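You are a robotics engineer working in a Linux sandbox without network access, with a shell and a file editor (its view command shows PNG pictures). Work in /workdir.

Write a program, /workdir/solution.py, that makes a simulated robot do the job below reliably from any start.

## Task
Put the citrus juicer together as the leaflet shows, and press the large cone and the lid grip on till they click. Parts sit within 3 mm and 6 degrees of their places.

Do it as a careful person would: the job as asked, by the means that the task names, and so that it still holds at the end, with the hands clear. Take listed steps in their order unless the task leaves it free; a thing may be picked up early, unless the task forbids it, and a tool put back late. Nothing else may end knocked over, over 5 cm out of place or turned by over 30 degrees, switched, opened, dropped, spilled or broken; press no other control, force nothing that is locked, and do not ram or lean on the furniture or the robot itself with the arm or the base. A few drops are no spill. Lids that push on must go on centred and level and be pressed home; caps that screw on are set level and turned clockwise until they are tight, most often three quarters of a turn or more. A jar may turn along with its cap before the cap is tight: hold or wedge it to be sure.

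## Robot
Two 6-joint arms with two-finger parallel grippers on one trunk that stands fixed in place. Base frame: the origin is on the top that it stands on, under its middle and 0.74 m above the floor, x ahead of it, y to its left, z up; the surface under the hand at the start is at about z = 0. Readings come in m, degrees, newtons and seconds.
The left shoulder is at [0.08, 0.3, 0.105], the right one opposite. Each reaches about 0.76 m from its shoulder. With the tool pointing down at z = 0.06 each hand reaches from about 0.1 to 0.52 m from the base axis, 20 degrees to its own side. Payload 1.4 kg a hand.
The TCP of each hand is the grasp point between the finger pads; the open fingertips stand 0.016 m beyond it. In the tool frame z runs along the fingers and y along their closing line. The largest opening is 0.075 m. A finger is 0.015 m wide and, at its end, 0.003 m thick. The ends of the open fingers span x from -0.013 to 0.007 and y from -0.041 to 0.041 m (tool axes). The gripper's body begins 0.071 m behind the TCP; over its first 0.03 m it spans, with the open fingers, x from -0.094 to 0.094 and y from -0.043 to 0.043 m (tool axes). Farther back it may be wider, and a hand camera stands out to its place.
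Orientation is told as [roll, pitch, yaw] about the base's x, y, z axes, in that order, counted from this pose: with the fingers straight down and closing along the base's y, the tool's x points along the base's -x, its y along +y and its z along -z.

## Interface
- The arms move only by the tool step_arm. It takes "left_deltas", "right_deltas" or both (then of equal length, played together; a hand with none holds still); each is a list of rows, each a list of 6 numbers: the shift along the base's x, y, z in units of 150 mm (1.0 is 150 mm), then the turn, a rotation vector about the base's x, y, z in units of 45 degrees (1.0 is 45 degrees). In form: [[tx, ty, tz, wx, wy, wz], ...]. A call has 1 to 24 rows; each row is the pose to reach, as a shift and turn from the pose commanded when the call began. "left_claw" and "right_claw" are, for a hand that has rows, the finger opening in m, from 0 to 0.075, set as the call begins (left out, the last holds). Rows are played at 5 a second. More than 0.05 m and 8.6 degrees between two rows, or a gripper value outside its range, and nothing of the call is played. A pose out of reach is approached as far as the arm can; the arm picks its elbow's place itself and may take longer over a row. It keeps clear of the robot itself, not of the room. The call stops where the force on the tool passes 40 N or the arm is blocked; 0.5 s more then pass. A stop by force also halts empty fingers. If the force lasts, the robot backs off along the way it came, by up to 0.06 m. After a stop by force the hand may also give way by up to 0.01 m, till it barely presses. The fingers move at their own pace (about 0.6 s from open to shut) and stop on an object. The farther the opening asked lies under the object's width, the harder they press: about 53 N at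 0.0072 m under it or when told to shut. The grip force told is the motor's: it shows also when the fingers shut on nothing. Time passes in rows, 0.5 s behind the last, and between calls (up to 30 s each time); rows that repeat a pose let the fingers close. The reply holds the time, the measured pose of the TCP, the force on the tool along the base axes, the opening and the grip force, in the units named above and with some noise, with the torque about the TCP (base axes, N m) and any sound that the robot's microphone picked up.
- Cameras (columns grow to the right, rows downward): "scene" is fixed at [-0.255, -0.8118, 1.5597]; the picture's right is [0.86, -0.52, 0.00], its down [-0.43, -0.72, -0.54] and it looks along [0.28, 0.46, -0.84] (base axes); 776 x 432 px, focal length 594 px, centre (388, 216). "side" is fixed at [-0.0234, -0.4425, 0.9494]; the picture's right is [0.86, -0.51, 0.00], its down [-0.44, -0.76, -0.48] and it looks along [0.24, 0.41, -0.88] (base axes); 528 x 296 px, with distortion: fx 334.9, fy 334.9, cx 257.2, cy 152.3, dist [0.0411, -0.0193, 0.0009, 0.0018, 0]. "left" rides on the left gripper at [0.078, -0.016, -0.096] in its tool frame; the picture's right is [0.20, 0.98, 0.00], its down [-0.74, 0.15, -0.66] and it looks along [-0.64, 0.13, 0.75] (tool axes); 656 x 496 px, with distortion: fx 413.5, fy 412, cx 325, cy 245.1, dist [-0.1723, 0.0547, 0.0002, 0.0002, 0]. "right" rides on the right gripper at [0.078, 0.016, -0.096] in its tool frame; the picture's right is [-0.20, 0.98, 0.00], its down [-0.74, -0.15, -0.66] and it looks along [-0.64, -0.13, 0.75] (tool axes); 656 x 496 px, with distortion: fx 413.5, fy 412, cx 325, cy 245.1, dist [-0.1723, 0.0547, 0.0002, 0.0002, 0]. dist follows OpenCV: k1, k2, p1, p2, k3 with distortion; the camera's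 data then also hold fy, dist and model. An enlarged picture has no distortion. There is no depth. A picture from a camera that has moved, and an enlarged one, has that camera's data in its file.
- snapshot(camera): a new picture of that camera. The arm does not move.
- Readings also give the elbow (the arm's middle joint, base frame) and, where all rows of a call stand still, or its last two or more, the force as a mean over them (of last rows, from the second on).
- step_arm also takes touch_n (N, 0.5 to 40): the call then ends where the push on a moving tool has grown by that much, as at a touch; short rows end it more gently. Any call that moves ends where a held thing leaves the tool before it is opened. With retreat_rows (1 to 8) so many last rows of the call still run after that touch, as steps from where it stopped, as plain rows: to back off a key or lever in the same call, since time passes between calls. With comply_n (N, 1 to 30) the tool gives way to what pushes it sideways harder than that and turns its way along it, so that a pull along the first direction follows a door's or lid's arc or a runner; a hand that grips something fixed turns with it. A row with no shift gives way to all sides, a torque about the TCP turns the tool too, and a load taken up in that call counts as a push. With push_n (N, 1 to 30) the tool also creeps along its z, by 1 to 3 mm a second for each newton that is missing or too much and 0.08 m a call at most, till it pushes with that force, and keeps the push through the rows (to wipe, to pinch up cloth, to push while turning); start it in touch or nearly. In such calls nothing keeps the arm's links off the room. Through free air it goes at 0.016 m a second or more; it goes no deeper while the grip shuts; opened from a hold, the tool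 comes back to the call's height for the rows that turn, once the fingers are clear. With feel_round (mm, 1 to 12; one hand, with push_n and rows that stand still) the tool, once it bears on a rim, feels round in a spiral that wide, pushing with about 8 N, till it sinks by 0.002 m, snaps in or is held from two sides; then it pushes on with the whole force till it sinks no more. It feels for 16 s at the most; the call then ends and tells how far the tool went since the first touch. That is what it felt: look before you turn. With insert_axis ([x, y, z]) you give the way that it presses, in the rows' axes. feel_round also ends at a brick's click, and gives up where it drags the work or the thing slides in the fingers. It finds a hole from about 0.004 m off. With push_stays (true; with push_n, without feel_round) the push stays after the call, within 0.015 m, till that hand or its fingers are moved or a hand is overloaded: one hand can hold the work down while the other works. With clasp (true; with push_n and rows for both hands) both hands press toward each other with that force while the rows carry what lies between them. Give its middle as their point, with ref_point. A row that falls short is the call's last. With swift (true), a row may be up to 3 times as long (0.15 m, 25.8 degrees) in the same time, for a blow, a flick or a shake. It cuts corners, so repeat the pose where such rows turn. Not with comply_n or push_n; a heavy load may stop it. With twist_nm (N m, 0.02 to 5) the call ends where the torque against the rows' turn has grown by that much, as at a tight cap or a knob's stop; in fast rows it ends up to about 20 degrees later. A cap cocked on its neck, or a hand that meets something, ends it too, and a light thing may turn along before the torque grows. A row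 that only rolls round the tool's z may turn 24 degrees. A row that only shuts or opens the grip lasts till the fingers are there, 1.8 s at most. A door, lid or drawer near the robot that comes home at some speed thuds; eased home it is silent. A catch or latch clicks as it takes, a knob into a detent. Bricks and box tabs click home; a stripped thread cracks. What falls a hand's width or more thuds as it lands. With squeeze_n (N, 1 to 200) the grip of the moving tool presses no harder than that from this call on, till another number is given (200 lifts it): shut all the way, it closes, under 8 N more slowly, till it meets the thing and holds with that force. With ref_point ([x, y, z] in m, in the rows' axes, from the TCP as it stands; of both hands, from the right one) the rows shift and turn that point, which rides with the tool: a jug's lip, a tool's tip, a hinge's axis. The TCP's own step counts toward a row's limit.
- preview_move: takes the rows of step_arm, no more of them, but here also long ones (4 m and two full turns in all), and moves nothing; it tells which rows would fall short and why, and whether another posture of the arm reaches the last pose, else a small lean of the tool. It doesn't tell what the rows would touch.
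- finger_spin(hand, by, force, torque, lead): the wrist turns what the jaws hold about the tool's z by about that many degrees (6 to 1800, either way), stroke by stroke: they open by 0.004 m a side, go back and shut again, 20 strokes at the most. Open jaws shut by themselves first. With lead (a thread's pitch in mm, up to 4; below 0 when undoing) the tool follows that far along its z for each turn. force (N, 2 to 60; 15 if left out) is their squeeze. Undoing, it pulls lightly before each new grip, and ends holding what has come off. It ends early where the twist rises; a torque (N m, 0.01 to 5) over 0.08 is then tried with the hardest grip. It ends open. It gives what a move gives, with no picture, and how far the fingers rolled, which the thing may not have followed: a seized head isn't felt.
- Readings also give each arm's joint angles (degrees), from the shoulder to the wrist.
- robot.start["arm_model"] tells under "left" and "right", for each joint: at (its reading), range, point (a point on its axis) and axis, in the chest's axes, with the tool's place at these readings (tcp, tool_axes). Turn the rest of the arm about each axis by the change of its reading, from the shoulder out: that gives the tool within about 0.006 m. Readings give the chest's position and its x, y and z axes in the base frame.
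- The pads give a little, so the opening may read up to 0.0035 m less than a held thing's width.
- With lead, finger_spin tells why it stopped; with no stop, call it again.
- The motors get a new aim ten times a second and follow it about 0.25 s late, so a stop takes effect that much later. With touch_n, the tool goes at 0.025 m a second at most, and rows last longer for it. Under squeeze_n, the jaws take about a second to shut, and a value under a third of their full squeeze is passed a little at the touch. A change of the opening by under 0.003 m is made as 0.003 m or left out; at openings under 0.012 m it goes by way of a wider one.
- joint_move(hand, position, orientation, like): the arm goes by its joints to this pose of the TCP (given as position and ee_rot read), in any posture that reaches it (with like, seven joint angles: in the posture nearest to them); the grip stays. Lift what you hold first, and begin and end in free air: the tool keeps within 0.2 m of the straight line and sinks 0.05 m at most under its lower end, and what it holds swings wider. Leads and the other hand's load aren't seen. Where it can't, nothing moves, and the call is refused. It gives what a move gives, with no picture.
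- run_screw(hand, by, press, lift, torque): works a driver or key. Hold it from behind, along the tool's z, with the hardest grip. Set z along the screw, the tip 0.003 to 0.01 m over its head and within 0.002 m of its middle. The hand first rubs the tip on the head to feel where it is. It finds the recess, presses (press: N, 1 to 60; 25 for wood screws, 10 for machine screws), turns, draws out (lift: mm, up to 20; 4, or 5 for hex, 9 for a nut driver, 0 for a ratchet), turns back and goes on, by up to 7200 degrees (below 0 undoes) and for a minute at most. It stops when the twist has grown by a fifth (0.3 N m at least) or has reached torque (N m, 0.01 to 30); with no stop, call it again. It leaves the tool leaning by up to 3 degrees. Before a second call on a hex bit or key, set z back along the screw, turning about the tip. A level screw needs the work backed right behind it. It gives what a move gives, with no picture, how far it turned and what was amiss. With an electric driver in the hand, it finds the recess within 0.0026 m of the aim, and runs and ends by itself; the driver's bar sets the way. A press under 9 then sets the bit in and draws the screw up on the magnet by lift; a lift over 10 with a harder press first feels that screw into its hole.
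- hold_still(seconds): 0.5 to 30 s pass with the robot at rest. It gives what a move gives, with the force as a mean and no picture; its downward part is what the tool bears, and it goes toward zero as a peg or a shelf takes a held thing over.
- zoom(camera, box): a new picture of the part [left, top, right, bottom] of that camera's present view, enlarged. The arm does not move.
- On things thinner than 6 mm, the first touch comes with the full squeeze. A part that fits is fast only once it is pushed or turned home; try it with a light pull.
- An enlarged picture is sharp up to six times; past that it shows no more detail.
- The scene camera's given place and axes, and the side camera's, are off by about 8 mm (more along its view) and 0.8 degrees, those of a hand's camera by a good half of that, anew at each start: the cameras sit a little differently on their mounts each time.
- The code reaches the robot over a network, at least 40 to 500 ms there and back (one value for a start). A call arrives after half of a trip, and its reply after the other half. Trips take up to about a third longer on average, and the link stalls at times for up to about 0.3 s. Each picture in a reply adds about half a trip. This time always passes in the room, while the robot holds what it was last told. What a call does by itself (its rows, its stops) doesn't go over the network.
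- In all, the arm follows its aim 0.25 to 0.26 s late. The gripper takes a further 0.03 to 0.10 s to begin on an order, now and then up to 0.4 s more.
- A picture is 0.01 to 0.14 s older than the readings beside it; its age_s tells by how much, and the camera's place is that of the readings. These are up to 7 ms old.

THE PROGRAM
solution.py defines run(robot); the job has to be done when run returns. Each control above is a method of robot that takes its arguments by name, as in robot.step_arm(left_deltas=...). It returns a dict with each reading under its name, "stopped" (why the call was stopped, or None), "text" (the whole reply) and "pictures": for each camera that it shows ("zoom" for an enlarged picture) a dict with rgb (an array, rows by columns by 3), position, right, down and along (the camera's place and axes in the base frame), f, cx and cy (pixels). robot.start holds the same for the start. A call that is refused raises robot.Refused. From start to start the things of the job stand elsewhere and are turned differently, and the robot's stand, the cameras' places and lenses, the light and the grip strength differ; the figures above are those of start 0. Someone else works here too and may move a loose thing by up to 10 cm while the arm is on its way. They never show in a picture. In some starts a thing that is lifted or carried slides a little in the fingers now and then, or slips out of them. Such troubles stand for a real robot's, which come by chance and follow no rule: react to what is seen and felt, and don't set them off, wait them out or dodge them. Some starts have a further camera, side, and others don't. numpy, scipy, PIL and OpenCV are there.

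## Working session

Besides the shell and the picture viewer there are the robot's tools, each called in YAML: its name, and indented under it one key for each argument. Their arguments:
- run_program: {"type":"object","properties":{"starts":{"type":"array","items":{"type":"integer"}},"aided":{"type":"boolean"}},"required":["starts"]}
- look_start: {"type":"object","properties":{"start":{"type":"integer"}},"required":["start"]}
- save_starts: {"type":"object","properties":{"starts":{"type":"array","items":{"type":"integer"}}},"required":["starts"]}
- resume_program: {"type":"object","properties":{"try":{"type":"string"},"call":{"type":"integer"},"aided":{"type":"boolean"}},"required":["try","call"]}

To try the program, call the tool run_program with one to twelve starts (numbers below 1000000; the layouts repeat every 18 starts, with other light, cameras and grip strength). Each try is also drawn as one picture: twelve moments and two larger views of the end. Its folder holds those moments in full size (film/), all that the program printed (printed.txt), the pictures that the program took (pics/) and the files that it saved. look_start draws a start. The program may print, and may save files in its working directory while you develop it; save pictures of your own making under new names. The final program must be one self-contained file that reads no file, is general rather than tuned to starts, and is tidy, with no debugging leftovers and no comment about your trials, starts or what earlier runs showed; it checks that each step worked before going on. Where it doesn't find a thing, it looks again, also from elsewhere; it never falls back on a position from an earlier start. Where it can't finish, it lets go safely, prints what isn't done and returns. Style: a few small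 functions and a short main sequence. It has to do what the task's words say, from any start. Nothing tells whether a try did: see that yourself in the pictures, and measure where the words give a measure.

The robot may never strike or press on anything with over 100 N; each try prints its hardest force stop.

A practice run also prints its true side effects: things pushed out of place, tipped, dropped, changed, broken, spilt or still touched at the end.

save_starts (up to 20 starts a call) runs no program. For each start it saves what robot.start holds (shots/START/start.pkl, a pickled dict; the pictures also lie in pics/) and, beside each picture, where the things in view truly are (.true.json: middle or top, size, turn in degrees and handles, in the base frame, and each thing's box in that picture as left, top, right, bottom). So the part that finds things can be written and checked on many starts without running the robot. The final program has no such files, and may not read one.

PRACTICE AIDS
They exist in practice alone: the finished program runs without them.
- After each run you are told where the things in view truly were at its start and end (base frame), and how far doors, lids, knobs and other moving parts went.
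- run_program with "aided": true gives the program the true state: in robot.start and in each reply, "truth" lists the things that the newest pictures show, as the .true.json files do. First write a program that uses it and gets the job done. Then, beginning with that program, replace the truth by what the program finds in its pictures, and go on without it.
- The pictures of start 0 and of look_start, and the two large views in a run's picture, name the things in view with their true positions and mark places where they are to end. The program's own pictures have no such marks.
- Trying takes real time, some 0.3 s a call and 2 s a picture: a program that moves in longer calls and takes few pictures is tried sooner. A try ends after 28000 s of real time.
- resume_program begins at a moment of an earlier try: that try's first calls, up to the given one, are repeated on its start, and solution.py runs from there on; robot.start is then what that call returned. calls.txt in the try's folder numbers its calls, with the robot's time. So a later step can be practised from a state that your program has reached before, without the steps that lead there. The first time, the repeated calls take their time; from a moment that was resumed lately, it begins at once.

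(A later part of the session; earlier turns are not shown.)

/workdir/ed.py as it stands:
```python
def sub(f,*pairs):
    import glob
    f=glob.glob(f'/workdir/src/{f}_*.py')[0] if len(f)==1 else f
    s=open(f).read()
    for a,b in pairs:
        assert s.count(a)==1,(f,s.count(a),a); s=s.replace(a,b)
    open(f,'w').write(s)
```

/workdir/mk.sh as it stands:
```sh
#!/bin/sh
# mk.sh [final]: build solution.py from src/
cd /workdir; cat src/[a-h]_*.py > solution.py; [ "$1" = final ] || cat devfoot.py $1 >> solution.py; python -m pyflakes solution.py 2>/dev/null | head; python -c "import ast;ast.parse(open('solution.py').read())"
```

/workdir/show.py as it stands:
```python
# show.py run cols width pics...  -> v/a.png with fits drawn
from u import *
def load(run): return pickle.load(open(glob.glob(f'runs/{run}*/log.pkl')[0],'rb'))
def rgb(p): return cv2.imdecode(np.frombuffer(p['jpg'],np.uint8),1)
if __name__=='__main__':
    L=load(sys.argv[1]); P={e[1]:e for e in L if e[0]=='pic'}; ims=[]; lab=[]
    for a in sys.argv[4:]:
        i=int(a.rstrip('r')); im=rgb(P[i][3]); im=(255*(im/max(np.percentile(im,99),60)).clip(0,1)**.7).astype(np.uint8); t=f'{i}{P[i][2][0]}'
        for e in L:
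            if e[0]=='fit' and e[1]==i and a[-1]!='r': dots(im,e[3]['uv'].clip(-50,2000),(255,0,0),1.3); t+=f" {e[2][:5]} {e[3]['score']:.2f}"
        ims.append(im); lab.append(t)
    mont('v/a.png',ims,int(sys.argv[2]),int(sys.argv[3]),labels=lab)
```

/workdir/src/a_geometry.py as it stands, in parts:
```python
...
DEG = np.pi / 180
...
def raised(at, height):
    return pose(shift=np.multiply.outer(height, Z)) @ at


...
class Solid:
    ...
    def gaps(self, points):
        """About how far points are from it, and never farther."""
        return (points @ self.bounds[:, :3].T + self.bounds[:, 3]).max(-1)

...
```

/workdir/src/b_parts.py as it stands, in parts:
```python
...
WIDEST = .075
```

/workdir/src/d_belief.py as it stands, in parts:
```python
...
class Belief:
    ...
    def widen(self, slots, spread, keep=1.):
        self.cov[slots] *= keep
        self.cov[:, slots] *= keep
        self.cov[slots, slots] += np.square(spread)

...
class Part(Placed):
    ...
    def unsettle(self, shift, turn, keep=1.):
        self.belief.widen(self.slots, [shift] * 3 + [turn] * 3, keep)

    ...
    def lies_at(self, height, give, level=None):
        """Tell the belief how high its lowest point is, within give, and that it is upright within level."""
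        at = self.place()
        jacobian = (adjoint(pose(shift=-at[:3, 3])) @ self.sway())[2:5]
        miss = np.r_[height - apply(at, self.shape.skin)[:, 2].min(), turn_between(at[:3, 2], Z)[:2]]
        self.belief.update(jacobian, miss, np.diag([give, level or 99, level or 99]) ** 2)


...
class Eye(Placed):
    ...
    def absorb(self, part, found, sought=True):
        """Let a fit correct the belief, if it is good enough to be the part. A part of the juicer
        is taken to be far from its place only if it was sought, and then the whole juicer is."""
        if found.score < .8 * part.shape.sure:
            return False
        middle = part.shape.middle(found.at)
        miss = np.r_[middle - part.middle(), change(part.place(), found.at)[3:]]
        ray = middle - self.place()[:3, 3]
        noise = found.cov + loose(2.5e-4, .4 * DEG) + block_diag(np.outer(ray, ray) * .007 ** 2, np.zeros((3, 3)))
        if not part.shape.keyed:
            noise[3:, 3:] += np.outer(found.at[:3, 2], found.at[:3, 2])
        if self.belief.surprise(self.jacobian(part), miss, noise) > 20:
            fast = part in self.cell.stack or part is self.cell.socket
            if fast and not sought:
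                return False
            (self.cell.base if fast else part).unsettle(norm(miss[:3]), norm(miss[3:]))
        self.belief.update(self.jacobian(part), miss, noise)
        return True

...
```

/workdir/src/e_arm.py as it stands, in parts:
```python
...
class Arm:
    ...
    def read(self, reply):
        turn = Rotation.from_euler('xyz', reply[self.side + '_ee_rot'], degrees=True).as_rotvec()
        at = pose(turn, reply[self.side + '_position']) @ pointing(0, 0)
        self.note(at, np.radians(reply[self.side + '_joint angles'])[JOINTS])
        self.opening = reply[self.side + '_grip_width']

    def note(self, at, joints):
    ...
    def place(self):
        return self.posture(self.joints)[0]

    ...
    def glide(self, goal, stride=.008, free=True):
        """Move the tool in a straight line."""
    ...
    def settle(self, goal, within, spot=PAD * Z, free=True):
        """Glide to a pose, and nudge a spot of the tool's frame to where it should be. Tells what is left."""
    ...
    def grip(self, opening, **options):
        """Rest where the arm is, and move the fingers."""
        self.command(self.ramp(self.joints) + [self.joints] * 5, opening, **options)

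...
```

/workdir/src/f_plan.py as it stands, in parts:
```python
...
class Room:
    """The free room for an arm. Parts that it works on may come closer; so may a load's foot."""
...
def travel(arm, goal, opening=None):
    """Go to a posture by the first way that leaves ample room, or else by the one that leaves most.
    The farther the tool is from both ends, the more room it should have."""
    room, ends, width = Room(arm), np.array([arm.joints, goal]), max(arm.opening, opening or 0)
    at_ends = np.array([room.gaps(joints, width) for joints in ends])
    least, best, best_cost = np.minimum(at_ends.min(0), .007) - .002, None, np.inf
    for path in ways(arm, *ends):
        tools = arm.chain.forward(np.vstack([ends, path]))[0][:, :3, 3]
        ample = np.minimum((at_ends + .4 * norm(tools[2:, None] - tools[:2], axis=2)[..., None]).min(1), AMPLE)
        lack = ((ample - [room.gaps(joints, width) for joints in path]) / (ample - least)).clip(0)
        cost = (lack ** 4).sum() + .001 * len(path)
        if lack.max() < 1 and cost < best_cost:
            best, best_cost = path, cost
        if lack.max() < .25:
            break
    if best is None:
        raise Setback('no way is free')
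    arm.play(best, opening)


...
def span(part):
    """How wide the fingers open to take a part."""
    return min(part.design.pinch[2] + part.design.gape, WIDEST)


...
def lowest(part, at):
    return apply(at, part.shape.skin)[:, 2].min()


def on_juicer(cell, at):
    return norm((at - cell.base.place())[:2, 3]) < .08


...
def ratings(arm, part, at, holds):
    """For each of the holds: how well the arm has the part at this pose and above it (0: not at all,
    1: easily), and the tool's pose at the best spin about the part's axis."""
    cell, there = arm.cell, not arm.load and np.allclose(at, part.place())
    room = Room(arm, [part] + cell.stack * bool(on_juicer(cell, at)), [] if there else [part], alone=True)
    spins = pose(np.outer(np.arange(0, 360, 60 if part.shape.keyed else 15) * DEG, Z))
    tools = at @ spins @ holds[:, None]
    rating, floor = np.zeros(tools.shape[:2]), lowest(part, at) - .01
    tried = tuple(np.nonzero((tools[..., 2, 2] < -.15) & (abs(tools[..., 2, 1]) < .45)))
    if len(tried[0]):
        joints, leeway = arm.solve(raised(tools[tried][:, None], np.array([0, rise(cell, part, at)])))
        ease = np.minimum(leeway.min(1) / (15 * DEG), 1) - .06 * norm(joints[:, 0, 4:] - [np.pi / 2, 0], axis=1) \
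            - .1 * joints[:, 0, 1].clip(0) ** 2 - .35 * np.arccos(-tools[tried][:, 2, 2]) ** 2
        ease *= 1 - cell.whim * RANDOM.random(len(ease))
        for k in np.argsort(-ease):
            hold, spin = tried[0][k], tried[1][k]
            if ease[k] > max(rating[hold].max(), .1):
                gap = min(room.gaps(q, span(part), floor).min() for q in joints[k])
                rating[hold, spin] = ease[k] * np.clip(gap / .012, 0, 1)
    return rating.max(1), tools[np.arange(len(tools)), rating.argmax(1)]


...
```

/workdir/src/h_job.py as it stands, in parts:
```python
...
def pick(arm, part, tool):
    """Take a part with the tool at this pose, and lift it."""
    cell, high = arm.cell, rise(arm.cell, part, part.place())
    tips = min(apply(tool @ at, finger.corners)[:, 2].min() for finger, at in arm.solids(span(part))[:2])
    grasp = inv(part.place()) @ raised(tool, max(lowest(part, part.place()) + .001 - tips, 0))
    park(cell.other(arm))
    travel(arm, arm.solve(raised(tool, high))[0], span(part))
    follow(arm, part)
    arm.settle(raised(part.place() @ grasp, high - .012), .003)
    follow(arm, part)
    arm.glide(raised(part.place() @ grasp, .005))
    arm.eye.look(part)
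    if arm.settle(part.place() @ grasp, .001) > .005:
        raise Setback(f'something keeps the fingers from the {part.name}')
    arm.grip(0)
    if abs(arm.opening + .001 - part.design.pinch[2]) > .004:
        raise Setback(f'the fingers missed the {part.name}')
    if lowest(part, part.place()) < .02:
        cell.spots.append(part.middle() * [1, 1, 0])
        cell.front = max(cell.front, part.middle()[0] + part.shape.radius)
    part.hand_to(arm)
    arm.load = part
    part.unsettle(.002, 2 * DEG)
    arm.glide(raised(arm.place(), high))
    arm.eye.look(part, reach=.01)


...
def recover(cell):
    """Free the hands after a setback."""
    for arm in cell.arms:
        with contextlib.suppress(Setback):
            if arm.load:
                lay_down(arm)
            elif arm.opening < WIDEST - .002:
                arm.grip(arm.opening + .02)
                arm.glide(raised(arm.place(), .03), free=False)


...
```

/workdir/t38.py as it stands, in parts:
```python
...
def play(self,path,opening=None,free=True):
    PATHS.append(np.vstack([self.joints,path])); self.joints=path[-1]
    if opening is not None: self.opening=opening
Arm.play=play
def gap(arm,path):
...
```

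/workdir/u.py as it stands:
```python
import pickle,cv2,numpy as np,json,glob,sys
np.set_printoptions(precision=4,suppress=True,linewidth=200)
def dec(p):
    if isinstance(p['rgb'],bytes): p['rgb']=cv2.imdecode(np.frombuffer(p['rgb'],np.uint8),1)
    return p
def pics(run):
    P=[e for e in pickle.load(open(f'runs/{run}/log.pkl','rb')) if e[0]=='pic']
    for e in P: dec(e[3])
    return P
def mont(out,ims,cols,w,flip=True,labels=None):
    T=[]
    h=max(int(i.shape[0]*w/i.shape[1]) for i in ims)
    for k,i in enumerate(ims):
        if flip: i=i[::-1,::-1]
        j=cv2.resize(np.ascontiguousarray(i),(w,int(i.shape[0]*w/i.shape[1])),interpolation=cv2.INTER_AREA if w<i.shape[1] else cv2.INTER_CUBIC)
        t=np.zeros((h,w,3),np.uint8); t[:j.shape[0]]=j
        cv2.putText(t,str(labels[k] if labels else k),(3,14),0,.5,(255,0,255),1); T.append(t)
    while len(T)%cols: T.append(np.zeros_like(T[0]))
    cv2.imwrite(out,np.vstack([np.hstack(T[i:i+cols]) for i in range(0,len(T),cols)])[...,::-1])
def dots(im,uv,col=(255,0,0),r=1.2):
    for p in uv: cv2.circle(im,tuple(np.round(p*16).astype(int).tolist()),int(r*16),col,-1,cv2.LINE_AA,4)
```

View /workdir/runs/026_start113/film/10_1140s.png

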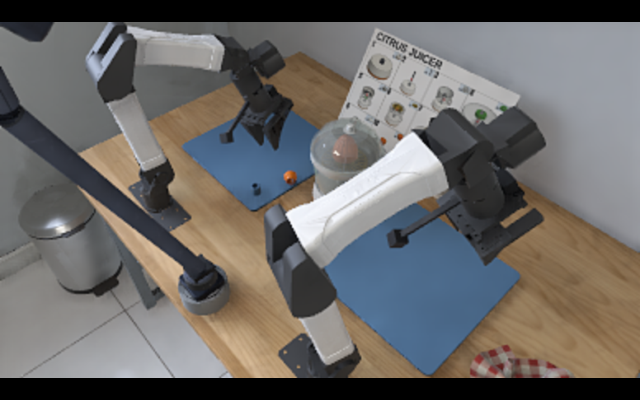

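```bash
cd /workdir && cp -r src src_old6 && python - <<'E'
from ed import sub
sub('e',("""        self.opening = reply[self.side + '_grip_width']
""","""        self.opening, self.squeezes = reply[self.side + '_grip_width'], reply[self.side + '_grasp_force'] > 10
"""))
sub('f',("""    The farther the tool is from both ends, the more room it should have.\"\"\"
    room, ends, width = Room(arm), np.array([arm.joints, goal]), max(arm.opening, opening or 0)
""","""    The farther the tool is from both ends, the more room it should have. The fingers open only at the end.\"\"\"
    room, ends, width = Room(arm), np.array([arm.joints, goal]), min(arm.opening, opening or WIDEST)
"""),
("""    least, best, best_cost = np.minimum(at_ends.min(0), .007) - .002, None, np.inf
""","""    least, best, best_cost = np.minimum(at_ends.min(0), .007) - .002 - .01 * arm.cell.whim, None, np.inf
"""),
("""    arm.play(best, opening)
""","""    arm.play(best, opening if width == opening else None)
    if opening and opening > width + .003:
        arm.grip(opening)
"""),
("""    rating, floor = np.zeros(tools.shape[:2]), lowest(part, at) - .01
""","""    rating, floor = np.zeros(tools.shape[:2]), lowest(part, at) - .01
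    enough = np.r_[.012 if there or on_juicer(cell, at) else .025, [.012] * 4]
"""),
("""                gap = min(room.gaps(q, span(part), floor).min() for q in joints[k])
                rating[hold, spin] = ease[k] * np.clip(gap / .012, 0, 1)
""","""                free = min((room.gaps(q, span(part), floor) / enough).min() for q in joints[k])
                rating[hold, spin] = ease[k] * np.clip(free, 0, 1)
"""))
sub('h',("""    if arm.settle(part.place() @ grasp, .001) > .005:
        raise""","""    if arm.settle(part.place() @ grasp, .001) > .005:
        arm.glide(raised(arm.place(), high), free=False)
        raise"""),
("elif arm.opening < WIDEST - .002:","elif arm.squeezes:"))
sub('d',("""            fast = part in self.cell.stack or part is self.cell.socket
            if fast and not sought:
                return False
            (self.cell.base if fast else part).unsettle(norm(miss[:3]), norm(miss[3:]))
""","""            shift, turn, base = norm(miss[:3]), norm(miss[3:]), self.cell.base
            if part not in (*self.cell.stack, self.cell.socket):
                part.unsettle(shift, turn)
            elif sought:
                self.belief.widen(base.slots[[0, 1, 5]], [shift, shift, turn])
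                if part.design:
                    part.unsettle(.002, 2 * DEG)
            else:
                return False
"""))
E
python - <<'E'
from show import load
import numpy as np
L=load('026_start111')
seen=[]
for e in L:
    if e[0]=='call' and e[2]!='zoom':
        for s in ('left','right'):
            k=(s,round(e[4][s+'_grip_width']*1e3/5)*5,round(e[4][s+'_grasp_force']/3)*3)
            if k not in seen: seen.append(k)
print(sorted(seen))
E
grep -n "SURPRISE" -A1 runs/02[456]*/out.txt | grep -E " (base|socket): " | cut -c1-170 | head -30
```

```text
[('left', 30, 57), ('left', 35, 57), ('left', 40, 54), ('left', 40, 57), ('left', 45, 54), ('left', 45, 57), ('left', 50, 0), ('left', 55, 0), ('left', 55, 54), ('left', 55, 57), ('left', 65, 0), ('left', 75, 0), ('right', 0, 42), ('right', 5, 54), ('right', 5, 57), ('right', 10, 54), ('right', 10, 57), ('right', 20, 0), ('right', 25, 0), ('right', 30, 0), ('right', 30, 54), ('right', 30, 57), ('right', 50, 0), ('right', 75, 0)]
runs/026_start124/out.txt-68-   p23 l base: ok 0.62 n250 inn [34.1 49.1 80. ] 2.2 sd 3.2 err [16.4 -0.   3.2] tilt 1.9/0 true [0. 0. 0.]
runs/026_start124/out.txt-363-   p94 r base: ok 0.52 n74 inn [ 0.4 -0.4 -1.7] 2.6 sd 2.5 err [12.4 -4.2  0.7] tilt 2.0/0 true [0. 0. 0.]
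```

```bash
cd /workdir && python - <<'E'
from ed import sub
sub('g',("""    cell.base.lies_at(0, .001, .3 * DEG)
    if cell.jug""","""    if cell.jug"""))
E
./mk.sh && python t38.py 5 9 2>&1 | tail -3
```

```text
  File "<string>", line 824, in command
  File "<string>", line 926, in call
AttributeError: type object 'R' has no attribute 'Refused'
```

```bash
cd /workdir && sed -i 's/^Arm.play=play/Arm.play=play; Arm.grip=lambda self,o: setattr(self,"opening",o)/' t38.py && python t38.py 5 9 2>&1 | tail -3; python t10.py 5 1 4 9 14 | cut -c1-330
```

```text
5 shaf 52/14 | jug 69/35 | coll 40/33 | stra 69/30 | disc 56/28 | cone 38/26 | cone 40/25 | lid 37/36 | grip 56/51 209 rows 939
9 shaf 56/20 | jug 69/34 | coll 69/34 | stra 65/37 | disc 59/30 | cone 38/29 | cone 42/27 | lid 33/38 | grip 63/56 41 rows 943
Still running in the background as job /tmp/bash_jobs.1000/b10761dc4165 (pid 4965).
```

```bash
cd /workdir; cat /tmp/bash_jobs.1000/b10761dc4165/stdout; ls /tmp/bash_jobs.1000/b10761dc4165/; ps aux --sort=-%cpu | head -5 | cut -c1-150
```

```text
5 shaf 52/14 | jug 69/35 | coll 40/33 | stra 69/30 | disc 56/28 | cone 38/26 | cone 40/25 | lid 37/36 | grip 56/51 209 rows 939
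9 shaf 56/20 | jug 69/34 | coll 69/34 | stra 65/37 | disc 59/30 | cone 38/29 | cone 42/27 | lid 33/38 | grip 63/56 41 rows 943
5 [0.41 0.01] shaft l30 | jug l35 | colla l30 | strai r30 | pulp l30 | small l30 | large l35 | lid r45 | lid r30 -> [ 0.42 -0.2 ] [0.87 0.5  0.  ] r15 -> [0.34 0.13] [0.47 0.81 0.35] l29 207
1 [0.4  0.01] shaft r30 | jug l35 | colla l30 | strai r30 | pulp l30 | small r30 | large l35 | lid r45 | lid r20 -> [ 0.44 -0.19] [-0. -1.  0.] r20 -> [ 0.44 -0.19] [-0.   -0.94  0.35] r32 122
4 [ 0.36 -0.01] shaft l25 | jug l30 | colla l25 | strai r30 | pulp l25 | small r30 | large l35 | lid r40 | lid r35 38
9 [0.44 0.07] shaft l30 | jug l35 | colla l30 | strai r40 | pulp l30 | small l30 | large l35 | lid l45 | lid r23 32
14 [0.33 0.21] shaft l20 | jug l30 | colla l40 | strai l25 | pulp l20 | small l25 | large l30 | lid l40 | lid l45 34
pid
rc
stderr
stdout
waiter
USER       PID %CPU %MEM    VSZ   RSS TTY      STAT START   TIME COMMAND
root         1  0.6  0.3  65832 13484 ?        S<Ll 02:03   2:06 /process_api --firecracker-init --addr 0.0.0.0:2024 --max-ws-buffer-size 32768 --bloc
root      4818  0.2  0.0      0     0 ?        I    07:24   0:02 [kdamond.0]
root      4543  0.0  0.0      0     0 ?        I    06:36   0:00 [kworker/0:2-virtio_vsock]
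```

run_program:
  starts: [131,135,127,115,118,120,121,123,125,142,130,126]
  aided: true

```text
start 131: the program ran to its end; ended at 1636 s after 602 calls; force stops 0; side effects: none; picture: runs/027_start131/film.png
truly, at the start (base frame, m): juicer motor base middle [0.409, 0.009, 0.038], turned 179.0 degrees; drive shaft middle [0.255, 0.16, 0.062], turned -90.0 degrees; juice jug middle [0.249, 0.368, 0.051], turned 121.0 degrees; green collar middle [0.345, 0.137, 0.015], turned 111.0 degrees; white strainer middle [0.287, -0.338, 0.028], turned -89.0 degrees; pulp disc middle [0.465, 0.19, 0.017], turned -90.0 degrees; small cone middle [0.148, -0.134, 0.023], turned 88.0 degrees; juicer lid middle [0.432, -0.19, 0.045], turned -89.0 degrees; large cone middle [0.558, 0.294, 0.034], turned 105.0 degrees; lid grip middle [0.448, -0.466, 0.011], turned 165.0 degrees; blue drying board middle [0.375, 0.28, 0.017], turned -90.0 degrees; blue drying board middle [0.364, -0.261, 0.004], turned -89.0 degrees; red napkin middle [0.308, -0.572, 0.021], its own corners [[0.313, -0.552, 0.001], [0.404, -0.596, 0.002], [0.371, -0.49, 0.001], [0.207, -0.534, 0.001]], 33% lying open; juicer leaflet middle [0.669, 0.004, 0.133], turned -88.0 degrees
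truly, at the end (base frame, m): juicer motor base middle [0.409, 0.009, 0.038], turned 179.0 degrees; drive shaft middle [0.408, 0.009, 0.109], turned -118.0 degrees; juice jug middle [0.422, 0.022, 0.098], turned 43.0 degrees; green collar middle [0.408, 0.009, 0.109], turned 135.0 degrees; white strainer middle [0.408, 0.009, 0.14], turned -36.0 degrees; pulp disc middle [0.408, 0.009, 0.132], turned -115.0 degrees; small cone middle [0.407, 0.01, 0.163], turned 126.0 degrees; juicer lid middle [0.408, 0.009, 0.19], turned -65.0 degrees; large cone middle [0.407, 0.01, 0.172], turned 64.0 degrees; lid grip middle [0.408, 0.009, 0.225], turned -158.0 degrees; blue drying board middle [0.364, -0.261, 0.004], turned -89.0 degrees; blue drying board middle [0.375, 0.28, 0.017], turned -90.0 degrees; red napkin middle [0.308, -0.572, 0.021], its own corners [[0.313, -0.552, 0.001], [0.404, -0.596, 0.002], [0.371, -0.49, 0.001], [0.207, -0.534, 0.001]], 33% lying open
the lid grip slipped out; trying again
calls 602 t 1635.6 cpu 435

start 135: the program ran to its end; ended at 1402 s after 643 calls; force stops 0; side effects: none; picture: runs/027_start135/film.png
truly, at the start (base frame, m): juicer motor base middle [0.444, 0.066, 0.038], turned -84.0 degrees; drive shaft middle [0.24, 0.216, 0.062], turned -86.0 degrees; juice jug middle [0.286, 0.427, 0.051], turned -6.0 degrees; green collar middle [0.344, 0.215, 0.015], turned 68.0 degrees; white strainer middle [0.297, -0.305, 0.028], turned -90.0 degrees; pulp disc middle [0.447, 0.259, 0.017], turned -86.0 degrees; small cone middle [0.126, -0.093, 0.023], turned -147.0 degrees; juicer lid middle [0.445, -0.16, 0.045], turned -90.0 degrees; large cone middle [0.473, 0.377, 0.037], turned 81.0 degrees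; lid grip middle [0.562, -0.282, 0.015], turned -105.0 degrees; blue drying board middle [0.352, 0.343, 0.017], turned -86.0 degrees; blue drying board middle [0.375, -0.23, 0.004], turned -90.0 degrees; red napkin middle [0.308, -0.522, 0.021], its own corners [[0.313, -0.502, 0.001], [0.404, -0.546, 0.002], [0.371, -0.44, 0.001], [0.207, -0.484, 0.001]], 33% lying open; juicer leaflet middle [0.676, 0.092, 0.133], turned -91.0 degrees
truly, at the end (base frame, m): juicer motor base middle [0.444, 0.066, 0.038], turned -84.0 degrees; drive shaft middle [0.445, 0.067, 0.109], turned -145.0 degrees; juice jug middle [0.451, 0.048, 0.098], turned -71.0 degrees; green collar middle [0.445, 0.067, 0.109], turned 50.0 degrees; white strainer middle [0.445, 0.067, 0.14], turned -54.0 degrees; pulp disc middle [0.445, 0.068, 0.132], turned -33.0 degrees; small cone middle [0.445, 0.068, 0.163], turned -85.0 degrees; juicer lid middle [0.446, 0.067, 0.19], turned -84.0 degrees; large cone middle [0.445, 0.068, 0.172], turned 39.0 degrees; lid grip middle [0.446, 0.067, 0.225], turned -158.0 degrees; blue drying board middle [0.352, 0.343, 0.017], turned -86.0 degrees; red napkin middle [0.308, -0.522, 0.021], its own corners [[0.313, -0.502, 0.001], [0.404, -0.546, 0.002], [0.371, -0.44, 0.001], [0.207, -0.484, 0.001]], 33% lying open; blue drying board middle [0.375, -0.23, 0.004], turned -90.0 degrees
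the strainer slipped out; trying again
the small cone is not where it was; trying again
calls 643 t 1402.2 cpu 262

start 127: the program ran to its end; ended at 1132 s after 555 calls; force stops 0; side effects: none; picture: runs/027_start127/film.png
truly, at the start (base frame, m): juicer motor base middle [0.395, 0.005, 0.038], turned -96.0 degrees; drive shaft middle [0.254, 0.17, 0.062], turned -89.0 degrees; juice jug middle [0.247, 0.408, 0.051], turned -62.0 degrees; green collar middle [0.336, 0.231, 0.015], turned 12.0 degrees; white strainer middle [0.293, -0.342, 0.028], turned -90.0 degrees; pulp disc middle [0.439, 0.161, 0.017], turned 177.0 degrees; small cone middle [0.216, -0.173, 0.031], turned -147.0 degrees; juicer lid middle [0.44, -0.196, 0.045], turned -90.0 degrees; large cone middle [0.415, 0.349, 0.037], turned -130.0 degrees; lid grip middle [0.528, -0.453, 0.016], turned 1.0 degrees; blue drying board middle [0.372, 0.292, 0.017], turned -89.0 degrees; blue drying board middle [0.371, -0.266, 0.004], turned -90.0 degrees; red napkin middle [0.308, -0.572, 0.021], its own corners [[0.313, -0.552, 0.001], [0.404, -0.596, 0.002], [0.371, -0.49, 0.001], [0.207, -0.534, 0.001]], 33% lying open; juicer leaflet middle [0.665, -0.033, 0.133], turned -93.0 degrees
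truly, at the end (base frame, m): juicer motor base middle [0.395, 0.005, 0.038], turned -96.0 degrees; drive shaft middle [0.396, 0.004, 0.109], turned -96.0 degrees; juice jug middle [0.377, 0.0, 0.098], turned -164.0 degrees; green collar middle [0.396, 0.005, 0.109], turned -13.0 degrees; white strainer middle [0.396, 0.005, 0.14], turned -24.0 degrees; pulp disc middle [0.396, 0.004, 0.132], turned 161.0 degrees; small cone middle [0.396, 0.003, 0.163], turned -96.0 degrees; juicer lid middle [0.396, 0.004, 0.19], turned -55.0 degrees; large cone middle [0.396, 0.003, 0.172], turned -167.0 degrees; lid grip middle [0.396, 0.004, 0.225], turned 80.0 degrees; blue drying board middle [0.372, 0.292, 0.017], turned -89.0 degrees; blue drying board middle [0.371, -0.266, 0.004], turned -90.0 degrees; red napkin middle [0.308, -0.572, 0.021], its own corners [[0.313, -0.552, 0.001], [0.404, -0.596, 0.002], [0.371, -0.49, 0.001], [0.207, -0.534, 0.001]], 33% lying open
calls 555 t 1131.5 cpu 199

start 115: the program ran to its end; ended at 946 s after 489 calls; force stops 0; side effects: none; picture: runs/027_start115/film.png
truly, at the start (base frame, m): juicer motor base middle [0.372, 0.056, 0.038], turned -86.0 degrees; drive shaft middle [0.255, 0.21, 0.062], turned -90.0 degrees; juice jug middle [0.273, 0.431, 0.051], turned -133.0 degrees; green collar middle [0.343, 0.225, 0.015], turned 83.0 degrees; white strainer middle [0.264, -0.276, 0.028], turned 176.0 degrees; pulp disc middle [0.465, 0.24, 0.017], turned -90.0 degrees; small cone middle [0.226, -0.075, 0.031], turned -170.0 degrees; juicer lid middle [0.445, -0.16, 0.045], turned -90.0 degrees; large cone middle [0.515, 0.375, 0.037], turned -94.0 degrees; lid grip middle [0.511, -0.392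, 0.019], turned 169.0 degrees; blue drying board middle [0.375, 0.33, 0.017], turned -90.0 degrees; blue drying board middle [0.375, -0.23, 0.004], turned -90.0 degrees; red napkin middle [0.308, -0.522, 0.021], its own corners [[0.313, -0.502, 0.001], [0.404, -0.546, 0.002], [0.371, -0.44, 0.001], [0.207, -0.484, 0.001]], 33% lying open; juicer leaflet middle [0.658, 0.053, 0.133], turned -92.0 degrees
truly, at the end (base frame, m): juicer motor base middle [0.372, 0.056, 0.038], turned -86.0 degrees; drive shaft middle [0.371, 0.056, 0.109], turned -146.0 degrees; juice jug middle [0.353, 0.062, 0.098], turned 165.0 degrees; green collar middle [0.371, 0.057, 0.109], turned 71.0 degrees; white strainer middle [0.37, 0.057, 0.14], turned -143.0 degrees; pulp disc middle [0.37, 0.057, 0.132], turned -112.0 degrees; small cone middle [0.37, 0.056, 0.163], turned -146.0 degrees; juicer lid middle [0.37, 0.056, 0.19], turned -62.0 degrees; large cone middle [0.37, 0.056, 0.172], turned -140.0 degrees; lid grip middle [0.37, 0.056, 0.225], turned -129.0 degrees; blue drying board middle [0.375, 0.33, 0.017], turned -90.0 degrees; red napkin middle [0.308, -0.522, 0.021], its own corners [[0.313, -0.502, 0.001], [0.404, -0.546, 0.002], [0.371, -0.44, 0.001], [0.207, -0.484, 0.001]], 33% lying open; blue drying board middle [0.375, -0.23, 0.004], turned -90.0 degrees
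calls 489 t 945.9 cpu 155

start 118: the program ran to its end; ended at 1094 s after 547 calls; force stops 0; side effects: none; picture: runs/027_start118/film.png
truly, at the start (base frame, m): juicer motor base middle [0.459, 0.004, 0.038], turned 93.0 degrees; drive shaft middle [0.235, 0.182, 0.062], turned -92.0 degrees; juice jug middle [0.288, 0.339, 0.051], turned 88.0 degrees; green collar middle [0.336, 0.18, 0.015], turned -47.0 degrees; white strainer middle [0.297, -0.355, 0.028], turned -90.0 degrees; pulp disc middle [0.446, 0.205, 0.017], turned -92.0 degrees; small cone middle [0.141, -0.184, 0.023], turned 90.0 degrees; juicer lid middle [0.445, -0.21, 0.045], turned -90.0 degrees; large cone middle [0.473, 0.4, 0.037], turned 65.0 degrees; lid grip middle [0.49, -0.384, 0.019], turned -66.0 degrees; blue drying board middle [0.359, 0.298, 0.017], turned -92.0 degrees; blue drying board middle [0.375, -0.28, 0.004], turned -90.0 degrees; red napkin middle [0.308, -0.572, 0.021], its own corners [[0.313, -0.552, 0.001], [0.404, -0.596, 0.002], [0.371, -0.49, 0.001], [0.207, -0.534, 0.001]], 33% lying open; juicer leaflet middle [0.66, 0.022, 0.133], turned -92.0 degrees
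truly, at the end (base frame, m): juicer motor base middle [0.459, 0.004, 0.038], turned 93.0 degrees; drive shaft middle [0.458, 0.004, 0.109], turned -151.0 degrees; juice jug middle [0.471, 0.018, 0.098], turned 50.0 degrees; green collar middle [0.459, 0.004, 0.109], turned -73.0 degrees; white strainer middle [0.459, 0.004, 0.14], turned -49.0 degrees; pulp disc middle [0.458, 0.004, 0.132], turned -105.0 degrees; small cone middle [0.458, 0.005, 0.163], turned 149.0 degrees; juicer lid middle [0.458, 0.003, 0.19], turned -62.0 degrees; large cone middle [0.458, 0.005, 0.172], turned 17.0 degrees; lid grip middle [0.458, 0.003, 0.225], turned -10.0 degrees; blue drying board middle [0.359, 0.298, 0.017], turned -92.0 degrees; blue drying board middle [0.375, -0.28, 0.004], turned -90.0 degrees; red napkin middle [0.308, -0.572, 0.021], its own corners [[0.313, -0.552, 0.001], [0.404, -0.596, 0.002], [0.371, -0.49, 0.001], [0.207, -0.534, 0.001]], 33% lying open
the lid slipped out; trying again
calls 547 t 1094.1 cpu 175

start 120: the program ran to its end; ended at 1106 s after 544 calls; force stops 0; side effects: none; picture: runs/027_start120/film.png
truly, at the start (base frame, m): juicer motor base middle [0.337, -0.003, 0.038], turned -7.0 degrees; drive shaft middle [0.255, 0.16, 0.062], turned -90.0 degrees; juice jug middle [0.272, 0.327, 0.051], turned -145.0 degrees; green collar middle [0.33, 0.125, 0.015], turned -168.0 degrees; white strainer middle [0.297, -0.355, 0.028], turned -90.0 degrees; pulp disc middle [0.465, 0.19, 0.017], turned -90.0 degrees; small cone middle [0.151, -0.118, 0.023], turned -153.0 degrees; juicer lid middle [0.445, -0.21, 0.045], turned -90.0 degrees; large cone middle [0.484, 0.307, 0.037], turned 11.0 degrees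; lid grip middle [0.325, -0.219, 0.019], turned -13.0 degrees; blue drying board middle [0.375, 0.28, 0.017], turned -90.0 degrees; blue drying board middle [0.375, -0.28, 0.004], turned -90.0 degrees; red napkin middle [0.308, -0.572, 0.021], its own corners [[0.313, -0.552, 0.001], [0.404, -0.596, 0.002], [0.371, -0.49, 0.001], [0.207, -0.534, 0.001]], 33% lying open; juicer leaflet middle [0.665, -0.027, 0.133], turned -88.0 degrees
truly, at the end (base frame, m): juicer motor base middle [0.337, -0.003, 0.038], turned -7.0 degrees; drive shaft middle [0.337, -0.002, 0.109], turned -69.0 degrees; juice jug middle [0.32, 0.006, 0.098], turned 156.0 degrees; green collar middle [0.337, -0.002, 0.109], turned -126.0 degrees; white strainer middle [0.337, -0.002, 0.14], turned -31.0 degrees; pulp disc middle [0.336, -0.002, 0.132], turned -125.0 degrees; small cone middle [0.336, -0.003, 0.163], turned -127.0 degrees; juicer lid middle [0.337, -0.002, 0.19], turned -60.0 degrees; large cone middle [0.336, -0.003, 0.172], turned -26.0 degrees; lid grip middle [0.337, -0.002, 0.225], turned 16.0 degrees; blue drying board middle [0.375, -0.28, 0.004], turned -90.0 degrees; blue drying board middle [0.375, 0.28, 0.017], turned -90.0 degrees; red napkin middle [0.308, -0.572, 0.021], its own corners [[0.313, -0.552, 0.001], [0.404, -0.596, 0.002], [0.371, -0.49, 0.001], [0.207, -0.534, 0.001]], 33% lying open
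calls 544 t 1106.4 cpu 162

start 121: the program ran to its end; ended at 1021 s after 521 calls; force stops 0; side effects: none; picture: runs/027_start121/film.png
truly, at the start (base frame, m): juicer motor base middle [0.43, 0.009, 0.038], turned -177.0 degrees; drive shaft middle [0.251, 0.165, 0.062], turned -90.0 degrees; juice jug middle [0.289, 0.381, 0.051], turned 33.0 degrees; green collar middle [0.296, 0.187, 0.015], turned -82.0 degrees; white strainer middle [0.284, -0.345, 0.028], turned -92.0 degrees; pulp disc middle [0.461, 0.193, 0.017], turned -90.0 degrees; small cone middle [0.121, -0.13, 0.023], turned -23.0 degrees; juicer lid middle [0.437, -0.205, 0.045], turned -92.0 degrees; large cone middle [0.51, 0.344, 0.037], turned 155.0 degrees; lid grip middle [0.449, -0.437, 0.019], turned -76.0 degrees; blue drying board middle [0.371, 0.284, 0.017], turned -90.0 degrees; blue drying board middle [0.364, -0.273, 0.004], turned -92.0 degrees; red napkin middle [0.308, -0.572, 0.021], its own corners [[0.313, -0.552, 0.001], [0.404, -0.596, 0.002], [0.371, -0.49, 0.001], [0.207, -0.534, 0.001]], 33% lying open; juicer leaflet middle [0.652, 0.045, 0.133], turned -90.0 degrees
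truly, at the end (base frame, m): juicer motor base middle [0.43, 0.009, 0.038], turned -177.0 degrees; drive shaft middle [0.431, 0.009, 0.109], turned -116.0 degrees; juice jug middle [0.448, -0.001, 0.098], turned -30.0 degrees; green collar middle [0.431, 0.008, 0.109], turned -109.0 degrees; white strainer middle [0.431, 0.008, 0.14], turned -37.0 degrees; pulp disc middle [0.431, 0.008, 0.132], turned -108.0 degrees; small cone middle [0.431, 0.009, 0.163], turned 64.0 degrees; juicer lid middle [0.431, 0.008, 0.19], turned -63.0 degrees; large cone middle [0.431, 0.009, 0.172], turned 116.0 degrees; lid grip middle [0.431, 0.008, 0.225], turned -20.0 degrees; blue drying board middle [0.371, 0.284, 0.017], turned -90.0 degrees; blue drying board middle [0.364, -0.273, 0.004], turned -92.0 degrees; red napkin middle [0.308, -0.572, 0.021], its own corners [[0.313, -0.552, 0.001], [0.404, -0.596, 0.002], [0.371, -0.49, 0.001], [0.207, -0.534, 0.001]], 33% lying open
calls 521 t 1021.0 cpu 160

start 123: the program ran to its end; ended at 1040 s after 499 calls; force stops 0; side effects: none; picture: runs/027_start123/film.png
truly, at the start (base frame, m): juicer motor base middle [0.384, 0.007, 0.038], turned -21.0 degrees; drive shaft middle [0.253, 0.173, 0.062], turned -87.0 degrees; juice jug middle [0.224, 0.389, 0.051], turned 97.0 degrees; green collar middle [0.332, 0.198, 0.015], turned 7.0 degrees; white strainer middle [0.294, -0.362, 0.028], turned -89.0 degrees; pulp disc middle [0.461, 0.216, 0.017], turned -87.0 degrees; small cone middle [0.106, -0.137, 0.023], turned -118.0 degrees; juicer lid middle [0.439, -0.214, 0.045], turned -89.0 degrees; large cone middle [0.499, 0.42, 0.037], turned 111.0 degrees; lid grip middle [0.452, -0.348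, 0.019], turned 39.0 degrees; blue drying board middle [0.37, -0.286, 0.004], turned -89.0 degrees; blue drying board middle [0.365, 0.3, 0.017], turned -87.0 degrees; red napkin middle [0.308, -0.572, 0.021], its own corners [[0.313, -0.552, 0.001], [0.404, -0.596, 0.002], [0.371, -0.49, 0.001], [0.207, -0.534, 0.001]], 33% lying open; juicer leaflet middle [0.674, 0.064, 0.133], turned -89.0 degrees
truly, at the end (base frame, m): juicer motor base middle [0.384, 0.007, 0.038], turned -21.0 degrees; drive shaft middle [0.384, 0.007, 0.109], turned -84.0 degrees; juice jug middle [0.402, 0.01, 0.098], turned 10.0 degrees; green collar middle [0.384, 0.006, 0.109], turned -19.0 degrees; white strainer middle [0.384, 0.007, 0.14], turned -48.0 degrees; pulp disc middle [0.383, 0.006, 0.132], turned -114.0 degrees; small cone middle [0.383, 0.007, 0.163], turned -84.0 degrees; juicer lid middle [0.383, 0.007, 0.19], turned -62.0 degrees; large cone middle [0.383, 0.007, 0.172], turned 48.0 degrees; lid grip middle [0.383, 0.007, 0.225], turned 81.0 degrees; blue drying board middle [0.365, 0.3, 0.017], turned -87.0 degrees; blue drying board middle [0.37, -0.286, 0.004], turned -89.0 degrees; red napkin middle [0.308, -0.572, 0.021], its own corners [[0.313, -0.552, 0.001], [0.404, -0.596, 0.002], [0.371, -0.49, 0.001], [0.207, -0.534, 0.001]], 33% lying open
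the strainer is not where it was; trying again
calls 499 t 1039.5 cpu 169

start 125: the program ran to its end; ended at 1071 s after 526 calls; force stops 0; side effects: none; picture: runs/027_start125/film.png
truly, at the start (base frame, m): juicer motor base middle [0.404, 0.005, 0.038], turned -107.0 degrees; drive shaft middle [0.23, 0.185, 0.062], turned -95.0 degrees; juice jug middle [0.29, 0.37, 0.051], turned 85.0 degrees; green collar middle [0.308, 0.204, 0.015], turned 123.0 degrees; white strainer middle [0.253, -0.377, 0.028], turned -89.0 degrees; pulp disc middle [0.442, 0.198, 0.017], turned -95.0 degrees; small cone middle [0.14, -0.147, 0.023], turned -23.0 degrees; juicer lid middle [0.445, -0.21, 0.045], turned -90.0 degrees; large cone middle [0.422, 0.309, 0.037], turned -101.0 degrees; lid grip middle [0.499, -0.354, 0.019], turned 148.0 degrees; blue drying board middle [0.36, 0.295, 0.017], turned -95.0 degrees; blue drying board middle [0.375, -0.28, 0.004], turned -90.0 degrees; red napkin middle [0.308, -0.572, 0.021], its own corners [[0.313, -0.552, 0.001], [0.404, -0.596, 0.002], [0.371, -0.49, 0.001], [0.207, -0.534, 0.001]], 33% lying open; juicer leaflet middle [0.66, 0.03, 0.133], turned -91.0 degrees
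truly, at the end (base frame, m): juicer motor base middle [0.404, 0.005, 0.038], turned -107.0 degrees; drive shaft middle [0.403, 0.006, 0.109], turned -104.0 degrees; juice jug middle [0.418, 0.017, 0.098], turned 38.0 degrees; green collar middle [0.403, 0.006, 0.109], turned 103.0 degrees; white strainer middle [0.403, 0.006, 0.14], turned -17.0 degrees; pulp disc middle [0.403, 0.007, 0.132], turned -111.0 degrees; small cone middle [0.402, 0.007, 0.163], turned 18.0 degrees; juicer lid middle [0.402, 0.005, 0.19], turned -65.0 degrees; large cone middle [0.402, 0.007, 0.172], turned -135.0 degrees; lid grip middle [0.402, 0.005, 0.225], turned -166.0 degrees; blue drying board middle [0.36, 0.295, 0.017], turned -95.0 degrees; blue drying board middle [0.375, -0.28, 0.004], turned -90.0 degrees; red napkin middle [0.308, -0.572, 0.021], its own corners [[0.313, -0.552, 0.001], [0.404, -0.596, 0.002], [0.371, -0.49, 0.001], [0.207, -0.534, 0.001]], 33% lying open
calls 526 t 1071.2 cpu 187

start 142: the program ran to its end; ended at 1416 s after 604 calls; force stops 0; side effects: none; picture: runs/027_start142/film.png
truly, at the start (base frame, m): juicer motor base middle [0.385, 0.097, 0.038], turned -1.0 degrees; drive shaft middle [0.257, 0.276, 0.062], turned -89.0 degrees; juice jug middle [0.21, 0.475, 0.051], turned -51.0 degrees; green collar middle [0.324, 0.284, 0.015], turned -167.0 degrees; white strainer middle [0.263, -0.27, 0.028], turned 180.0 degrees; pulp disc middle [0.444, 0.313, 0.017], turned -136.0 degrees; small cone middle [0.232, -0.07, 0.031], turned 46.0 degrees; juicer lid middle [0.445, -0.11, 0.045], turned -90.0 degrees; large cone middle [0.527, 0.48, 0.037], turned -119.0 degrees; lid grip middle [0.494, -0.304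, 0.019], turned 116.0 degrees; blue drying board middle [0.375, 0.398, 0.017], turned -89.0 degrees; blue drying board middle [0.375, -0.18, 0.004], turned -90.0 degrees; red napkin middle [0.308, -0.472, 0.021], its own corners [[0.313, -0.452, 0.001], [0.404, -0.496, 0.002], [0.371, -0.39, 0.001], [0.207, -0.434, 0.001]], 33% lying open; juicer leaflet middle [0.665, 0.123, 0.133], turned -93.0 degrees
truly, at the end (base frame, m): juicer motor base middle [0.385, 0.097, 0.038], turned -1.0 degrees; drive shaft middle [0.385, 0.097, 0.109], turned -119.0 degrees; juice jug middle [0.371, 0.085, 0.098], turned -141.0 degrees; green collar middle [0.385, 0.097, 0.109], turned 171.0 degrees; white strainer middle [0.385, 0.097, 0.14], turned -163.0 degrees; pulp disc middle [0.385, 0.098, 0.132], turned -170.0 degrees; small cone middle [0.385, 0.097, 0.163], turned 60.0 degrees; juicer lid middle [0.385, 0.098, 0.19], turned -73.0 degrees; large cone middle [0.385, 0.097, 0.172], turned -167.0 degrees; lid grip middle [0.385, 0.098, 0.225], turned 141.0 degrees; red napkin middle [0.308, -0.472, 0.021], its own corners [[0.313, -0.452, 0.001], [0.404, -0.496, 0.002], [0.371, -0.39, 0.001], [0.207, -0.434, 0.001]], 33% lying open; blue drying board middle [0.375, 0.398, 0.017], turned -89.0 degrees; blue drying board middle [0.375, -0.18, 0.004], turned -90.0 degrees
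something keeps the fingers from the lid grip; trying again
the lid grip is not where it was; trying again
calls 604 t 1415.7 cpu 259

start 130: the program ran to its end; ended at 978 s after 497 calls; force stops 0; side effects: none; picture: runs/027_start130/film.png
truly, at the start (base frame, m): juicer motor base middle [0.364, -0.011, 0.038], turned -85.0 degrees; drive shaft middle [0.233, 0.163, 0.062], turned -93.0 degrees; juice jug middle [0.269, 0.397, 0.051], turned -24.0 degrees; green collar middle [0.316, 0.2, 0.015], turned 11.0 degrees; white strainer middle [0.297, -0.355, 0.028], turned -90.0 degrees; pulp disc middle [0.445, 0.182, 0.017], turned -93.0 degrees; small cone middle [0.192, -0.147, 0.028], turned -143.0 degrees; juicer lid middle [0.445, -0.21, 0.045], turned -90.0 degrees; large cone middle [0.504, 0.304, 0.037], turned 8.0 degrees; lid grip middle [0.554, -0.381, 0.015], turned 113.0 degrees; blue drying board middle [0.36, 0.277, 0.017], turned -93.0 degrees; blue drying board middle [0.375, -0.28, 0.004], turned -90.0 degrees; red napkin middle [0.308, -0.572, 0.021], its own corners [[0.313, -0.552, 0.001], [0.404, -0.596, 0.002], [0.371, -0.49, 0.001], [0.207, -0.534, 0.001]], 33% lying open; juicer leaflet middle [0.653, -0.013, 0.133], turned -90.0 degrees
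truly, at the end (base frame, m): juicer motor base middle [0.364, -0.011, 0.038], turned -85.0 degrees; drive shaft middle [0.364, -0.011, 0.109], turned -150.0 degrees; juice jug middle [0.359, -0.029, 0.098], turned -110.0 degrees; green collar middle [0.365, -0.011, 0.109], turned -18.0 degrees; white strainer middle [0.365, -0.011, 0.14], turned -26.0 degrees; pulp disc middle [0.365, -0.011, 0.132], turned -122.0 degrees; juicer lid middle [0.364, -0.011, 0.19], turned -69.0 degrees; large cone middle [0.364, -0.011, 0.172], turned -36.0 degrees; lid grip middle [0.364, -0.011, 0.225], turned 146.0 degrees; blue drying board middle [0.36, 0.277, 0.017], turned -93.0 degrees; blue drying board middle [0.375, -0.28, 0.004], turned -90.0 degrees; red napkin middle [0.308, -0.572, 0.021], its own corners [[0.313, -0.552, 0.001], [0.404, -0.596, 0.002], [0.371, -0.49, 0.001], [0.207, -0.534, 0.001]], 33% lying open
the collar is not where it was; trying again
calls 497 t 978.3 cpu 161

start 126: the program ran to its end; ended at 1185 s after 523 calls; force stops 0; side effects: none; picture: runs/027_start126/film.png
truly, at the start (base frame, m): juicer motor base middle [0.399, -0.002, 0.038], turned -80.0 degrees; drive shaft middle [0.255, 0.159, 0.062], turned -85.0 degrees; juice jug middle [0.249, 0.348, 0.051], turned -111.0 degrees; green collar middle [0.325, 0.186, 0.015], turned 65.0 degrees; white strainer middle [0.297, -0.355, 0.028], turned -90.0 degrees; pulp disc middle [0.468, 0.221, 0.017], turned 10.0 degrees; small cone middle [0.202, -0.181, 0.03], turned 148.0 degrees; juicer lid middle [0.445, -0.21, 0.045], turned -90.0 degrees; large cone middle [0.418, 0.401, 0.037], turned -66.0 degrees; lid grip middle [0.445, -0.342, 0.019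], turned -15.0 degrees; blue drying board middle [0.365, 0.288, 0.017], turned -85.0 degrees; blue drying board middle [0.375, -0.28, 0.004], turned -90.0 degrees; red napkin middle [0.308, -0.572, 0.021], its own corners [[0.313, -0.552, 0.001], [0.404, -0.596, 0.002], [0.371, -0.49, 0.001], [0.207, -0.534, 0.001]], 33% lying open; juicer leaflet middle [0.669, -0.011, 0.133], turned -90.0 degrees
truly, at the end (base frame, m): juicer motor base middle [0.399, -0.002, 0.038], turned -80.0 degrees; drive shaft middle [0.398, -0.001, 0.109], turned -79.0 degrees; juice jug middle [0.381, 0.005, 0.098], turned 157.0 degrees; green collar middle [0.398, -0.002, 0.109], turned 43.0 degrees; white strainer middle [0.398, -0.002, 0.14], turned -34.0 degrees; pulp disc middle [0.397, -0.002, 0.132], turned -23.0 degrees; juicer lid middle [0.398, -0.001, 0.19], turned -65.0 degrees; large cone middle [0.396, -0.001, 0.172], turned -130.0 degrees; lid grip middle [0.398, -0.001, 0.225], turned 40.0 degrees; blue drying board middle [0.375, -0.28, 0.004], turned -90.0 degrees; blue drying board middle [0.365, 0.288, 0.017], turned -85.0 degrees; red napkin middle [0.308, -0.572, 0.021], its own corners [[0.313, -0.552, 0.001], [0.404, -0.596, 0.002], [0.371, -0.49, 0.001], [0.207, -0.534, 0.001]], 33% lying open
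calls 523 t 1185.0 cpu 158
```

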